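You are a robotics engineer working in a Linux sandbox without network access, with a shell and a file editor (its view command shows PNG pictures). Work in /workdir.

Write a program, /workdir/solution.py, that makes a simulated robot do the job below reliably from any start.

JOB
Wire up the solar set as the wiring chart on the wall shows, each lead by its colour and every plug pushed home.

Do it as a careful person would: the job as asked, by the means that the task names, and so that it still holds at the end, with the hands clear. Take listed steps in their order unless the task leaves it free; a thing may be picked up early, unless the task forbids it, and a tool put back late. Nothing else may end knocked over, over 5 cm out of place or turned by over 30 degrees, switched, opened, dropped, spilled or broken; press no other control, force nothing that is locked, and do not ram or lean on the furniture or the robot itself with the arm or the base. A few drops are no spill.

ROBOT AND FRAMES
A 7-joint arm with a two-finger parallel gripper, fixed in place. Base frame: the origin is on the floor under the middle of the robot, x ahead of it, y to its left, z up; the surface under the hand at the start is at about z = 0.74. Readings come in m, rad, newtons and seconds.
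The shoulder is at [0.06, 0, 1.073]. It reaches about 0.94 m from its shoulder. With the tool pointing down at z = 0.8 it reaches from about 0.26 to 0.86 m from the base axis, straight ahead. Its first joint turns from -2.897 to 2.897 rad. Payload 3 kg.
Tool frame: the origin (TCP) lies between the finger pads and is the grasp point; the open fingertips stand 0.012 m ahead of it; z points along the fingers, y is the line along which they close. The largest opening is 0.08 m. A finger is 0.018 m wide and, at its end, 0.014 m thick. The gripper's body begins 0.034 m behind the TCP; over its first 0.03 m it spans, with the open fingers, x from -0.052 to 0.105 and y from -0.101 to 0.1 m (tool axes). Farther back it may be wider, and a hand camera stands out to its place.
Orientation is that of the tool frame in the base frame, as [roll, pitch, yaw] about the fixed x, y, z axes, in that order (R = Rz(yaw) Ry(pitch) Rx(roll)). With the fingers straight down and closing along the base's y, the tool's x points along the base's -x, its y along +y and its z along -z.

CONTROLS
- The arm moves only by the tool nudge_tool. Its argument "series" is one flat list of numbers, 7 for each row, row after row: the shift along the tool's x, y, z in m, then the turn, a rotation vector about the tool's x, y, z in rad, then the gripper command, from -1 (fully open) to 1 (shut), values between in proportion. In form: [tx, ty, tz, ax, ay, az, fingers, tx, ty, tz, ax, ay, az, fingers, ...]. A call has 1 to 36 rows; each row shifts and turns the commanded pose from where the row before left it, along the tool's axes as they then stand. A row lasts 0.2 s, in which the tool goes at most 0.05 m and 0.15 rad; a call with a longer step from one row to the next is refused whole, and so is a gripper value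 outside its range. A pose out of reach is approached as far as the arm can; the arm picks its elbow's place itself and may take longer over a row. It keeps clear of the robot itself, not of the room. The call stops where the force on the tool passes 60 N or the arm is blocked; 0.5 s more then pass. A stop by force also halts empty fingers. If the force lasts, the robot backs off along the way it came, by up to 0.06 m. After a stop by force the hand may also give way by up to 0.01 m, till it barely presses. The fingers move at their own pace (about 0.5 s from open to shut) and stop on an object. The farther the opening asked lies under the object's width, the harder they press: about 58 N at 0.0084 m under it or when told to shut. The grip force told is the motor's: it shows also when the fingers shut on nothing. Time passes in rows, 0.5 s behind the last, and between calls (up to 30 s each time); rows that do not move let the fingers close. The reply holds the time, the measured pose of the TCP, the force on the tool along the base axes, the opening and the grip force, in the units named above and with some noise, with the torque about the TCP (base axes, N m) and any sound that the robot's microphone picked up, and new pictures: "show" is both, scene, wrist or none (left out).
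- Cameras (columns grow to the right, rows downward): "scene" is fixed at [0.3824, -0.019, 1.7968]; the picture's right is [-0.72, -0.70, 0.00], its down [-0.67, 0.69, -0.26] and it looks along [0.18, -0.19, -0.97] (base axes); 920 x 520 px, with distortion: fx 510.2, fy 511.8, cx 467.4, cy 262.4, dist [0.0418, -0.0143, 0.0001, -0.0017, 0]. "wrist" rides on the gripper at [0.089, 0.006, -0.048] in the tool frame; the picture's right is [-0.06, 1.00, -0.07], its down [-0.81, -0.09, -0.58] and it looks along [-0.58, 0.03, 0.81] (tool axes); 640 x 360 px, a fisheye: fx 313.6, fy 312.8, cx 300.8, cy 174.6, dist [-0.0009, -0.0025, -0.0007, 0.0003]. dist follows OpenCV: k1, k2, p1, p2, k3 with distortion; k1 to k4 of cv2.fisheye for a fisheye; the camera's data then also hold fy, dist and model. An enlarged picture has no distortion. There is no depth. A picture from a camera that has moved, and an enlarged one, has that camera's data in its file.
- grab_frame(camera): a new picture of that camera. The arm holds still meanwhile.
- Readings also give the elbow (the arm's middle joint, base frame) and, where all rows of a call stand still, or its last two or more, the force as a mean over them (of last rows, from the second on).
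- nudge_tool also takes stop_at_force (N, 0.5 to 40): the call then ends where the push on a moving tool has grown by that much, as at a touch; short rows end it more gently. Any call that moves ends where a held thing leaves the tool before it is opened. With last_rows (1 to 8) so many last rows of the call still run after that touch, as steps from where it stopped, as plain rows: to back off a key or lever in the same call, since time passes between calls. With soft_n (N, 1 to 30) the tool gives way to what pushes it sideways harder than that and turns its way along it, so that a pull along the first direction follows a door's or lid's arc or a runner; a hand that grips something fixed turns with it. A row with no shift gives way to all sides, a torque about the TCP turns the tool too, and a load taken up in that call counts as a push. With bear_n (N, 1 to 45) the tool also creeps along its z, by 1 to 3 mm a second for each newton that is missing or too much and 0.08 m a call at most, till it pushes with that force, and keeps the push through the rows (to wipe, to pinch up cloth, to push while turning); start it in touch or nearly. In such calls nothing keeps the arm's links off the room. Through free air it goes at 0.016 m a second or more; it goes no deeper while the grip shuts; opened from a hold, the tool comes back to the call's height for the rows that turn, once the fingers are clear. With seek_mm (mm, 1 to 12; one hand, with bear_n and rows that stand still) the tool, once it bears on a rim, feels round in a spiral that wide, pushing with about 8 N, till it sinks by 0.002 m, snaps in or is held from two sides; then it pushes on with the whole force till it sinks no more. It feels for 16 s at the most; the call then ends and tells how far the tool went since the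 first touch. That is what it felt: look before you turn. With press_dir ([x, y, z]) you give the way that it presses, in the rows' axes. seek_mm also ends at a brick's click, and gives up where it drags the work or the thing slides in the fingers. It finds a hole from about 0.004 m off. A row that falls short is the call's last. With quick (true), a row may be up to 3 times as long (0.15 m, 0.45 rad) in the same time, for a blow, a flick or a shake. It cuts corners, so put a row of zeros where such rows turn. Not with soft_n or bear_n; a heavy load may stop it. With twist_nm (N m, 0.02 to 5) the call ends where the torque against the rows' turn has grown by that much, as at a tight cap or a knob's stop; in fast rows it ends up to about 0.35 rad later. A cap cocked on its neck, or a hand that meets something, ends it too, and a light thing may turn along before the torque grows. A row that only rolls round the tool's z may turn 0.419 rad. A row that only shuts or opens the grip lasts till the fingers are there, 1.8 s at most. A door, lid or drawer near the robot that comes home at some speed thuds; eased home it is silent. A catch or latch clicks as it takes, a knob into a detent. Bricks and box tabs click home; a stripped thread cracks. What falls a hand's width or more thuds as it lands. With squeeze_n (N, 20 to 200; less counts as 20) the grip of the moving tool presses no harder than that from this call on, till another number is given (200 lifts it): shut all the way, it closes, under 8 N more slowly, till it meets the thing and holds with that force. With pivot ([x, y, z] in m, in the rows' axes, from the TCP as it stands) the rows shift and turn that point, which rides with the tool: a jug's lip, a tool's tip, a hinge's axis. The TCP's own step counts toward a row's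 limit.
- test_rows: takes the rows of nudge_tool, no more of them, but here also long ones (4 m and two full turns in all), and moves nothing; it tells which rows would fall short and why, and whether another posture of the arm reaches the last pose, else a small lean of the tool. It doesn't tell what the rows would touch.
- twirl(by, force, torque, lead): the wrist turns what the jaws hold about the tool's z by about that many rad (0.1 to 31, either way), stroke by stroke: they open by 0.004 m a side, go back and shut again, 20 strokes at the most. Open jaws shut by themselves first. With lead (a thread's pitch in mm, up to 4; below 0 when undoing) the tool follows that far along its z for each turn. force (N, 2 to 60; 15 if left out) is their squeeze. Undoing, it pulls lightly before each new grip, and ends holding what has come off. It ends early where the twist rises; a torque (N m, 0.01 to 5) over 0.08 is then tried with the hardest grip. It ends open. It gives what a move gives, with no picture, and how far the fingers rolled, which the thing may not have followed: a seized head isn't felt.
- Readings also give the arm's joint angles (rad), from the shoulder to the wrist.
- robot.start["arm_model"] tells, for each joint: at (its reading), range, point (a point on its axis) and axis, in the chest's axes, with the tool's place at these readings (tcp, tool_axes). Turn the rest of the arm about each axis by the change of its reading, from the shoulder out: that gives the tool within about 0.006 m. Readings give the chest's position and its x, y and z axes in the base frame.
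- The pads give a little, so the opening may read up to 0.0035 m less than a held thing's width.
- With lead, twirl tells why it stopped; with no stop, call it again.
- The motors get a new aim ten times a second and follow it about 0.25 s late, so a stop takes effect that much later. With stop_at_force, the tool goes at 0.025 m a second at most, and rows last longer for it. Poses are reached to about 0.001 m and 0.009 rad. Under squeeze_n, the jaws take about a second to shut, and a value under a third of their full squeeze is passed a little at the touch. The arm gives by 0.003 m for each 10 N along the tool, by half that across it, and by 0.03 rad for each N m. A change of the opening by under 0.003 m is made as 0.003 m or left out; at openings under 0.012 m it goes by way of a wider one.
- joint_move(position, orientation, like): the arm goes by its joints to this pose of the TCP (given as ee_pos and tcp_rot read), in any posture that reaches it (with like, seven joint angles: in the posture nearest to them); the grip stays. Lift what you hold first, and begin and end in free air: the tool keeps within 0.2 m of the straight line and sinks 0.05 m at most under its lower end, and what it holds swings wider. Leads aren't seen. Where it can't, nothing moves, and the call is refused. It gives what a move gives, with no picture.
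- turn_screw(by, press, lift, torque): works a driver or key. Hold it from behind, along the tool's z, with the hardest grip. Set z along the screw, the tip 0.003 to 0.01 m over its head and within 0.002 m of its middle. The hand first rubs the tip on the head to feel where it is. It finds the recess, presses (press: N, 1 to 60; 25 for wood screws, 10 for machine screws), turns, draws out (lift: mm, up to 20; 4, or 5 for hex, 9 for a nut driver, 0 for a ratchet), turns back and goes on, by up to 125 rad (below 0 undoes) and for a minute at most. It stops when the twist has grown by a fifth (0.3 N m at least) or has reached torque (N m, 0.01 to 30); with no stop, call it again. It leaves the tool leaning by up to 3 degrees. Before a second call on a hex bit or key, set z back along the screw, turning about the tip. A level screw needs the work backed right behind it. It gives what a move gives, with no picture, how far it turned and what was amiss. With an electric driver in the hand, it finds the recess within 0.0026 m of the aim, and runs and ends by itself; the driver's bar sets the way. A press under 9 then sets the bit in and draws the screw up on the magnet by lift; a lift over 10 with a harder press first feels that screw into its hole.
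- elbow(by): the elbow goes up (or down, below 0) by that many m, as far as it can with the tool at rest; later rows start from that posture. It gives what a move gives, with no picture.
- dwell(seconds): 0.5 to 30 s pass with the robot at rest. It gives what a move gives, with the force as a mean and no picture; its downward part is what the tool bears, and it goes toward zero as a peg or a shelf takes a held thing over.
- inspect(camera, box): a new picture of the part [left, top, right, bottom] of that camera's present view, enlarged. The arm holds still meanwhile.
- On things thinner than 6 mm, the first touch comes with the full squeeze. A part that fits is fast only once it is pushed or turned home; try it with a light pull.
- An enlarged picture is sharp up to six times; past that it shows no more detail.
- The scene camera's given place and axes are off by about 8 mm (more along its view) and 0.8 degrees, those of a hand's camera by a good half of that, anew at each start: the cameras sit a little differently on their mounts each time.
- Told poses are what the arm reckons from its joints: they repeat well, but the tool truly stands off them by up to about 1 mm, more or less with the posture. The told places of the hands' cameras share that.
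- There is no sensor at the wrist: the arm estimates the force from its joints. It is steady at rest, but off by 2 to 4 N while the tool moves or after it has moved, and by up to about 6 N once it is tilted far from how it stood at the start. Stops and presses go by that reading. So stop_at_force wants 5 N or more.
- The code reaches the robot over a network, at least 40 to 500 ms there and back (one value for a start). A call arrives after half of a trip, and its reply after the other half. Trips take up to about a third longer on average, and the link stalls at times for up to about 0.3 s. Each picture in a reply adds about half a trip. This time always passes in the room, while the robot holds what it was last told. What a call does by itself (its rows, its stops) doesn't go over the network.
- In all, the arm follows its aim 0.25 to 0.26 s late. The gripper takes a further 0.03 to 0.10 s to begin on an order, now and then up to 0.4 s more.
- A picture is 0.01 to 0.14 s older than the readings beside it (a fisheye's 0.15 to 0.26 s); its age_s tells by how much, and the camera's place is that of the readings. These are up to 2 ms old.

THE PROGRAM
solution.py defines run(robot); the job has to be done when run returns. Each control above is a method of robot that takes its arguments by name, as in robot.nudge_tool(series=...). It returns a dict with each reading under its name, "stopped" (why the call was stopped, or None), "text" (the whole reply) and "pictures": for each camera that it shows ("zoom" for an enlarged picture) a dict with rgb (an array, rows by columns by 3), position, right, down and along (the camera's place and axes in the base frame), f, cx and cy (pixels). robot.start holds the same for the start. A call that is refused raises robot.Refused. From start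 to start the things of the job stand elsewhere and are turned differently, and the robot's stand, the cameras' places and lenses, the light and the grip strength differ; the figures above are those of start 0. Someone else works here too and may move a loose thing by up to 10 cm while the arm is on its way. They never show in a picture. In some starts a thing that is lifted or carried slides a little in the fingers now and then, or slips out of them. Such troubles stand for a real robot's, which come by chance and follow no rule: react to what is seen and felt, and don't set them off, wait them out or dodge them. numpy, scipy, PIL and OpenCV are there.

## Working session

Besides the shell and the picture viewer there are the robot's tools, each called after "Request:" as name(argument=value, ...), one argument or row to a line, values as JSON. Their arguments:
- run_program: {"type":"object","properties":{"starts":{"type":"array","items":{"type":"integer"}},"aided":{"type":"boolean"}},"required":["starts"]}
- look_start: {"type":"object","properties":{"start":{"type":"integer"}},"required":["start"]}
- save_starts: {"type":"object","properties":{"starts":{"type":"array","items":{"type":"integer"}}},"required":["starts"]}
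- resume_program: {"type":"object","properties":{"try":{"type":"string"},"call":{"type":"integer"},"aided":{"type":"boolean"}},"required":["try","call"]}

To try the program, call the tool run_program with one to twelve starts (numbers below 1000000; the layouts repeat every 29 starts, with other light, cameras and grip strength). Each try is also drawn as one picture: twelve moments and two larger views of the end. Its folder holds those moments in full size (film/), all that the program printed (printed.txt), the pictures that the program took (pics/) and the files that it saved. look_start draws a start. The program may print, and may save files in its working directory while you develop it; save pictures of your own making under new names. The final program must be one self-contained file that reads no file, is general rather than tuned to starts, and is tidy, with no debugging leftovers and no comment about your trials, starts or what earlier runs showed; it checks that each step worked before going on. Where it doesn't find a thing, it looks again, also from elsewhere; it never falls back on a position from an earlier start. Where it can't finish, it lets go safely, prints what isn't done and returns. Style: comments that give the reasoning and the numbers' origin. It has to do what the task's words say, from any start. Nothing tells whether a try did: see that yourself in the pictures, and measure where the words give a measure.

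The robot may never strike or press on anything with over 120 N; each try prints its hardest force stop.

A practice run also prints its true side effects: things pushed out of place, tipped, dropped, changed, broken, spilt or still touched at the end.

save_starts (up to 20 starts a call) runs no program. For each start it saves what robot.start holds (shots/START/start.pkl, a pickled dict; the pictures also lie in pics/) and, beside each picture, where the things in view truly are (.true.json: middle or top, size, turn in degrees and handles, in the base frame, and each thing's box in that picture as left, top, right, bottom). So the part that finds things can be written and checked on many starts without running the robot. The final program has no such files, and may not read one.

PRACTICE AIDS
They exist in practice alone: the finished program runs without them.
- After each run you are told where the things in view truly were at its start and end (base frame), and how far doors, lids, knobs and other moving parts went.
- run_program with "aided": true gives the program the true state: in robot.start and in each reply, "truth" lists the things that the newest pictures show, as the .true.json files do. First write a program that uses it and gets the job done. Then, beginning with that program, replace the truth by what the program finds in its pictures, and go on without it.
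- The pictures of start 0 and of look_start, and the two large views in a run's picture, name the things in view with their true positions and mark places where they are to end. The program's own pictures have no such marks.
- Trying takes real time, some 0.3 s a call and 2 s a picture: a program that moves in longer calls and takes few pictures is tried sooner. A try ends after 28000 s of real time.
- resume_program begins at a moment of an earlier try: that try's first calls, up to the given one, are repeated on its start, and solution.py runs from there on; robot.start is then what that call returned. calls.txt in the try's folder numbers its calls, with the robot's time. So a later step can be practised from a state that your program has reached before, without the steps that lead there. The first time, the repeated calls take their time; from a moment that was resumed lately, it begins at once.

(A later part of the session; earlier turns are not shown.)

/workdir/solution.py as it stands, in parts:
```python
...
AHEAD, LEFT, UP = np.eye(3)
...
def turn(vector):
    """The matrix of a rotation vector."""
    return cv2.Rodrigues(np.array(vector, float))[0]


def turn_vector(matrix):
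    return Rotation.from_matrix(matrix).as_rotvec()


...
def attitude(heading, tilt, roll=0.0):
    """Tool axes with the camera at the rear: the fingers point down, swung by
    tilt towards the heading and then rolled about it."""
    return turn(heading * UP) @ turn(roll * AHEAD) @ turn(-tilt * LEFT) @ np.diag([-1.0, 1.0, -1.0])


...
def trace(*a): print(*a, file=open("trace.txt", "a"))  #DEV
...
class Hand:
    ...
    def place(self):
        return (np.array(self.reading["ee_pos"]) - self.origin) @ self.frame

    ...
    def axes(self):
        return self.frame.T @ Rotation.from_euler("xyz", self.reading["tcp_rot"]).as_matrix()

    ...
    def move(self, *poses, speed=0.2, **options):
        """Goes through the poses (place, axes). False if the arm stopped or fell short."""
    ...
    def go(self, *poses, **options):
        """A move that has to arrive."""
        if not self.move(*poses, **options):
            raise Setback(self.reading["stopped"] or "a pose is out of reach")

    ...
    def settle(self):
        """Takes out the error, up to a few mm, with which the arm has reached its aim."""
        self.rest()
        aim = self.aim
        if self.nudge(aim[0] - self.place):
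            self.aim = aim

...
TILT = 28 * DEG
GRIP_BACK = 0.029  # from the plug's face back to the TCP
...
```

```bash
cat /workdir/runs/017_start16/trace.txt
```

```text
[-0.0483 -0.3301  0.0498]
--- 0.0002 [-12.7  -0.6   0.2] [-0.2637 -0.0134 -0.37  ]
-7.0 [-6.7 -0.1  0.7] [-1.7 -1.3  2. ] [0. 0. 0.] [-0.   0.1  0.1] 
-4.5 [-5.1 -0.8  0.9] [-2.8  0.8  1. ] [ 0.  -0.3  0.4] [-0.   0.2  0.1] 
-2.0 [-5.  -0.9  0.9] [-9.7  2.8  2. ] [ 0.  -0.1  0.6] [-0.   0.3  0.2] 
0.5 [-5.  -0.9  1. ] [-14.6   3.2   2.6] [0.  0.5 1. ] [-0.   0.5  0.1] 
3.0 [-5.  -1.   1.2] [-24.9   3.8   3.4] [0.  1.1 1.5] [0.2 0.8 0.3] 
5.5 [-4.9 -1.2  1.2] [-35.1   6.8   5.6] [0.  1.9 2.2] [0.2 1.  0.3] 
8.0 [-4.8 -1.1  1.4] [-39.1   6.4   4.2] [0.  3.2 3.3] [0.2 1.4 0.2] 
10.5 [-4.8 -1.2  1.5] [-43.8   6.7   4.6] [0.  4.5 4.2] [0.3 1.5 0.2] 
13.0 [-4.8 -1.2  1.4] [-50.8   7.2   4.7] [0.  5.9 5.1] [0.4 1.4 0.1] 
out  [-29.9  -0.6   0. ]
--- 0 [-12.5  -0.1   0.3] [-2.699   0.9003  0.56  ]
-7.0 [-7.1  0.1 -0.2] [ 0.7 -1.   1.2] [0. 0. 0.] [ 0.2 -0.2  0.2] 
-4.5 [-4.4  0.2  0.3] [-0.5 -0.2  0.8] [0. 0. 0.] [ 0.2 -0.2  0.2] 
-2.0 [-4.2  0.1  0.3] [-5.4  2.4  1.6] [0. 0. 0.] [ 0.2 -0.1  0.2] 
0.5 [-2.7 -0.   0.4] [-11.4   5.1   4.5] [0. 0. 0.] [ 0.2 -0.   0.3] 
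3.0 [-1.9 -0.1  0.4] [-16.3   7.    5.6] [0. 0. 0.] [0.3 0.1 0.5] 
5.5 [ 0.  -0.3  0.4] [-22.1   7.2   5.1] [0. 0. 0.] [0.3 0.2 0.6] 
8.0 [ 0.1 -0.5  0.4] [-28.7  10.9   6.8] [0. 0. 0.] [0.5 0.3 0.8] 
10.5 [ 0.2 -1.   0.3] [-38.2  13.7   9.1] [0. 0. 0.] [0.6 0.6 0.8] 
13.0 [ 0.2 -1.   0.2] [-43.5  14.4   9.3] [0. 0. 0.] [0.7 0.8 0.9] 
15.5 [ 0.4 -1.2 -0.5] [-51.9  16.3   9.7] [0. 0. 0.] [0.8 1.  1. ] 
out  [-30.8   0.1  -0.7]
--- 0.0002 [-13.2  -0.6  -0.1] [-1.1479  0.2736  1.65  ]
-7.0 [-7.2 -1.1  0.2] [-1.3  1.7 -0.6] [0. 0. 0.] [ 0.2 -0.2  0.2] 
-4.5 [-4.6  0.4 -0.3] [-0.4 -0.3 -1.7] [ 0.   0.3 -0.1] [ 0.2 -0.2  0.2] 
-2.0 [-4.2  0.2 -0.3] [-6.7  3.2 -2.1] [ 0.   0.3 -0.5] [ 0.2 -0.1  0.3] 
0.5 [-3.1 -0.2 -0.1] [-11.7   5.    0.5] [ 0.   0.9 -0.9] [ 0.2 -0.1  0.4] 
3.0 [-2.2  0.2  0. ] [-13.7   3.4   0.6] [ 0.   1.9 -0.8] [0.2 0.1 0.3] 
5.5 [-2.1 -0.   0.1] [-21.9   5.7   2.7] [ 0.   2.6 -0.7] [0.3 0.3 0.5] 
8.0 [0.8 0.2 0. ] [-24.7   5.2   1.7] [ 0.   3.8 -0.1] [0.3 0.3 0.2] 
10.5 [2.  0.3 0.1] [-24.9   4.4   0.5] [0.  4.8 0.2] [0.3 0.5 0.2] 
13.0 [2.  0.4 0.2] [-32.4   4.6   1.5] [0.  5.7 0.3] [0.4 0.7 0.1] 
15.5 [2.1 0.3 0.3] [-37.4   4.4   2.3] [0.  6.6 0.6] [ 0.3  0.8 -0. ] 
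18.0 [3.7 0.4 0.1] [-41.3   3.4   4.8] [0.  7.5 1.1] [ 0.4  0.8 -0.1] snap
out pop [-30.   -0.7  -0.5]
--- 0 [-12.6  -0.1   0.2] [-3.4597  0.3751  1.13  ]
-7.0 [-6.8 -0.3  0.3] [ 2.3  0.2 -0. ] [0. 0. 0.] [ 0.2 -0.2  0.2] 
-4.5 [-4.6  0.8  0.2] [-0.8  2.2 -0.1] [0. 0. 0.] [ 0.3 -0.1  0.4] 
-2.0 [-3.8  0.6  0. ] [-5.9  4.2  1.6] [0. 0. 0.] [ 0.3 -0.1  0.5] 
0.5 [-3.   0.6  0.1] [-12.3   8.5   2.7] [0. 0. 0.] [0.4 0.1 0.7] 
3.0 [-1.9  0.3  0.2] [-15.5   8.2   3.3] [0. 0. 0.] [0.4 0.2 0.6] 
5.5 [0.3 0.2 0.2] [-19.4   8.6   2.7] [0. 0. 0.] [0.4 0.3 0.7] 
8.0 [ 1.6 -0.2  0.2] [-24.1   9.6   3.9] [0. 0. 0.] [0.5 0.4 0.8] 
10.5 [ 1.7 -0.5  0.1] [-31.6  11.5   5.9] [0. 0. 0.] [0.6 0.5 0.8] 
13.0 [ 1.8 -0.8 -0.1] [-39.9  12.9   6.6] [0. 0. 0.] [0.7 0.8 0.9] 
15.5 [ 2.1 -1.1 -0.2] [-48.6  16.7   8.4] [0. 0. 0.] [0.8 1.  0.9] 
out  [-29.8  -0.1   0.4]
```

```bash
cd /workdir/dev; cat > ex9.py <<'E'
def run(robot):
    hand=object.__new__(Hand); hand.robot=robot; hand.reading=robot.start; hand.heard=''; hand.gap=0
    hand.origin=np.array([0.6431,0.4571,0.7485]); hand.frame=turn(UP*np.arctan2(0.7637,0.6456)); hand.aim=hand.place,hand.axes
    R=attitude(0,TILT); home=hand.place.copy(); home[0]=0.0006-GRIP_BACK; home+=[0,0.0005,-0.0005]
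    trace(hand.place)
    for gain,relief,rot in ((0.0003,0,0),(0.0003,3,0),(0.0003,3,1),(0.0004,0,1),(0.0003,2,1),(0.0003,0,0)):
        hand.go((home-0.013*AHEAD,R),speed=0.01); hand.settle(); p=(home-0.009*AHEAD,R); hand.move(p,p,p,speed=0.01); F0=hand.force; hand.heard=''
        trace('---',gain,relief,rot,((hand.place-home)*1000).round(1),F0)
        side=np.zeros(3); d=-0.007; Q=R
        for i in range(24):
            p=(home+side+d*AHEAD,Q)
            hand.move(p,p,p,speed=0.01); F=hand.force-F0
            trace(round(d*1000,1),((hand.place-home)*1000).round(1),F.round(),(side*1000).round(1)[1:],hand.heard)
            side+=gain*F*[0,1,1]*(F[0]<-5)
            if rot and F[0]<-5: Q=turn(0.7*turn_vector(R@hand.axes.T))@Q
            if not relief or np.hypot(*F[1:])<relief or F[0]>-5: d+=0.0025
            if F[0]<-40 or 'snap' in hand.heard: break
        hand.heard=''
        hand.move((hand.place,R),(home-0.03*AHEAD,R),speed=0.01); trace('out',hand.heard,((hand.place-home)*1000).round(1))
E
cat src/*.py ex9.py > ../solution.py
```

```text
(no output)
```

Request:
resume_program(
  try="015_start16",
  call=161,
)

```text
start 16: the program ran to its end; ended at 508 s after 97 calls; force stops 0; side effects: solar red lead a is still touched; picture: runs/018_start16/film.png
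truly, at the start (base frame, m): yellow lead middle [0.353, 0.398, 0.752]; yellow plug middle [0.222, 0.591, 0.756], turned 0.0 degrees; yellow plug middle [0.555, 0.427, 0.756], turned -48.0 degrees; red lead middle [0.704, 0.194, 0.752]; red plug middle [0.929, 0.127, 0.756], turned -82.0 degrees; red plug middle [0.682, 0.388, 0.756], turned -54.0 degrees; white lead middle [0.704, 0.178, 0.755]; white plug middle [0.7, 0.246, 0.756], turned -72.0 degrees; white plug middle [0.84, 0.2, 0.756], turned -51.0 degrees; green lead middle [0.373, 0.545, 0.753]; green plug middle [0.497, 0.55, 0.756], turned -39.0 degrees; green plug middle [0.353, 0.667, 0.756], turned -39.0 degrees
truly, at the end (base frame, m): yellow lead middle [0.414, 0.471, 0.762]; yellow plug middle [0.382, 0.661, 0.787], turned -40.0 degrees; yellow plug middle [0.586, 0.487, 0.788], turned -40.0 degrees; red lead middle [0.692, 0.211, 0.763]; red plug middle [0.866, 0.21, 0.788], turned -40.0 degrees; red plug middle [0.681, 0.406, 0.787], turned -40.0 degrees; white lead middle [0.705, 0.178, 0.754]; white plug middle [0.701, 0.246, 0.756], turned -73.0 degrees; white plug middle [0.84, 0.2, 0.756], turned -51.0 degrees; green lead middle [0.373, 0.545, 0.753]; green plug middle [0.497, 0.55, 0.756], turned -39.0 degrees; green plug middle [0.353, 0.667, 0.756], turned -39.0 degrees; furred valve middle [0.945, -0.045, 0.762], turned -80.0 degrees; valve middle [0.827, -0.164, 0.762], turned -66.0 degrees; leaflet middle [1.195, 0.004, 0.892], turned -40.0 degrees
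```

```bash
cat /workdir/runs/018_start16/trace.txt | tr -s ' '
```

```text
[-0.0484 -0.3303 0.0498]
--- 0.0003 0 0 [-9.4 0.2 -0.2] [-2.4844 0.2437 1.11 ]
-7.0 [-6.8 0.8 -0.2] [-0. -1. 2.] [0. 0.] 
-4.5 [-5.2 0.3 -0. ] [0. 0. 1.] [0. 0.] 
-2.0 [-4.1 0.2 0.2] [-3. 2. 2.] [0. 0.] 
0.5 [-2.7 -0. 0.4] [-9. 5. 1.] [0. 0.] 
3.0 [-2.7 0.1 0.5] [-14. 4. 1.] [1.5 0.3] 
5.5 [-1.2 0.1 0.4] [-17. 2. 2.] [2.6 0.7] 
8.0 [-1.2 0.1 0.3] [-24. 3. 1.] [3.3 1.2] 
10.5 [ 1.7 0.4 -0. ] [-28. 2. 2.] [4. 1.4] 
13.0 [3.5 0.4 0.1] [-29. -1. 1.] [4.7 2.1] snap
out pop [-29.2 0.6 -0.2]
--- 0.0003 3 0 [-8.4 0.7 -0.4] [-0.9245 0.9077 0.52 ]
-7.0 [-7.2 0.1 -0.4] [-0. -1. 1.] [0. 0.] 
-4.5 [-5.5 -0.2 0.5] [-5. 0. 0.] [0. 0.] 
-2.0 [-5.5 -0.3 0.6] [-11. 2. 0.] [0. 0.] 
0.5 [-5.4 -0.6 0.8] [-19. 6. 3.] [0.7 0.1] 
0.5 [-3.1 1.1 1.2] [-12. 2. 3.] [2.6 0.9] 
0.5 [-3.1 1.2 1.3] [-10. -1. 0.] [3. 1.8] 
3.0 [-2.3 0.9 1.6] [-19. 2. 2.] [2.8 1.9] 
3.0 [-2.4 0.9 1.6] [-17. 1. 1.] [3.5 2.5] 
5.5 [-2.3 1. 1.8] [-23. -1. 1.] [3.8 2.8] 
8.0 [0.3 1. 1.5] [-27. 2. 1.] [3.6 3.2] 
10.5 [1.5 1. 1.4] [-26. -1. -1.] [4.3 3.6] 
13.0 [1.6 0.7 1.6] [-37. 6. 3.] [4.1 3.5] snap
out pop [-29.2 0.3 -1.1]
--- 0.0003 3 1 [-9.2 0.1 -0.4] [-0.7431 0.6158 1.02 ]
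-7.0 [-7.4 0.4 -0.1] [-0. -1. 0.] [0. 0.] 
-4.5 [-5.5 0.2 0.6] [-4. 0. 3.] [0. 0.] 
-2.0 [-5.5 0.1 0.7] [-12. 3. 4.] [0. 0.] 
-2.0 [-5.4 0.1 0.8] [-11. 2. 3.] [0.8 1.3] 
-2.0 [-4.6 1.1 1.2] [-8. -1. 0.] [1.3 2.1] 
0.5 [-3.9 0.6 1.4] [-14. 2. 1.] [1. 2.2] 
3.0 [-2.9 1. 1.5] [-18. 3. -1.] [1.7 2.6] 
3.0 [-3. 1.3 1.2] [-16. 0. -0.] [2.7 2.4] 
5.5 [-3. 1.1 1.3] [-23. 2. 2.] [2.8 2.3] 
8.0 [0.1 0.9 0.9] [-25. 3. 1.] [3.3 2.8] 
8.0 [1.3 1. 0.8] [-17. -0. -0.] [4.4 3.2] snap
out pop [-29.5 -0.1 0.8]
--- 0.0004 0 1 [-8.4 0. -0.1] [-3.1648 0.6768 0.88 ]
-7.0 [-6.7 -0.5 0.1] [ 1. 1. -0.] [0. 0.] 
-4.5 [-6.7 -0.6 0.2] [-8. 3. -0.] [0. 0.] 
-2.0 [-6.6 -0.7 0.3] [-13. 3. 1.] [ 1.1 -0. ] 
0.5 [-6.6 -0.6 0.3] [-19. 3. 2.] [2.3 0.2] 
3.0 [-6.7 -0.6 0.2] [-28. 4. 3.] [3.4 0.8] 
5.5 [-6.6 -0.4 0.4] [-31. 1. 0.] [5. 2.2] 
8.0 [-6.6 -0.7 0.3] [-38. 3. 1.] [5.3 2.3] 
10.5 [-6.5 -0.8 0.4] [-45. 4. 2.] [6.5 2.9] 
out [-28.9 1.1 0.5]
--- 0.0003 2 1 [-8.5 -0. 0.4] [-1.3897 -0.6641 -1.06 ]
-7.0 [-7.1 -0.2 0.3] [0. 2. 2.] [0. 0.] 
-4.5 [-5.9 -0.4 1.1] [-5. 3. 2.] [0. 0.] 
-4.5 [-5.2 0.7 1. ] [-5. 3. 4.] [0.9 0.7] 
-2.0 [-4.6 0.5 1.1] [-10. 4. 4.] [0.9 0.7] 
-2.0 [-4.6 0.9 1.1] [-9. 1. 1.] [2.1 2. ] 
0.5 [-4.5 1. 1.2] [-13. 1. 1.] [2.5 2.3] 
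3.0 [-3.6 0.4 1.1] [-20. 3. 1.] [2.9 2.7] 
3.0 [-3.6 0.5 1.1] [-19. 2. 1.] [3.8 2.8] 
5.5 [-2.2 0.6 1.1] [-23. 2. 2.] [4.3 3.1] 
5.5 [-0.9 0.8 1.1] [-15. -2. 0.] [5. 3.6] 
8.0 [-0.9 0.7 1.3] [-23. 1. 2.] [4.5 3.7] 
8.0 [-0.8 0.5 1.3] [-23. 0. 0.] [4.8 4.3] 
10.5 [-0.8 0.4 1.3] [-31. 3. 2.] [4.9 4.4] 
10.5 [-0.7 0.6 1.3] [-31. 1. 1.] [5.8 5. ] 
13.0 [-0.7 0.5 1.5] [-37. 3. -0.] [6.2 5.4] 
13.0 [-0.7 0.8 1.1] [-33. 1. -2.] [7.2 5.4] 
13.0 [-0.7 0.8 1.1] [-32. 1. -2.] [7.4 4.8] 
13.0 [-0.1 0.4 1.1] [-35. -0. 1.] [7.8 4.2] 
15.5 [2. 0.3 1.1] [-36. 1. 0.] [7.7 4.4] snap
out pop [-29.5 0.2 0.3]
--- 0.0003 0 0 [-9.6 0.2 0.3] [-1.9229 -0.7613 0.02 ]
-7.0 [-6.8 -0.2 0.1] [0. 1. 2.] [0. 0.] 
-4.5 [-6.8 -0.2 -0.1] [-7. 3. 3.] [0. 0.] 
-2.0 [-6.7 -0.1 0.1] [-10. 3. 2.] [1. 0.8] 
0.5 [-6.6 -0.3 0.3] [-20. 5. 4.] [1.8 1.4] 
3.0 [-6.6 -0.1 0.5] [-25. 2. 3.] [3.4 2.6] 
5.5 [-6.5 -0.2 0.6] [-31. 3. 1.] [3.9 3.4] 
8.0 [-6.4 -0.2 0.8] [-38. 4. 2.] [4.8 3.6] 
10.5 [-6.2 -0.5 1. ] [-45. 4. 3.] [5.9 4.1] 
out [-30.1 0.4 0.2]
```

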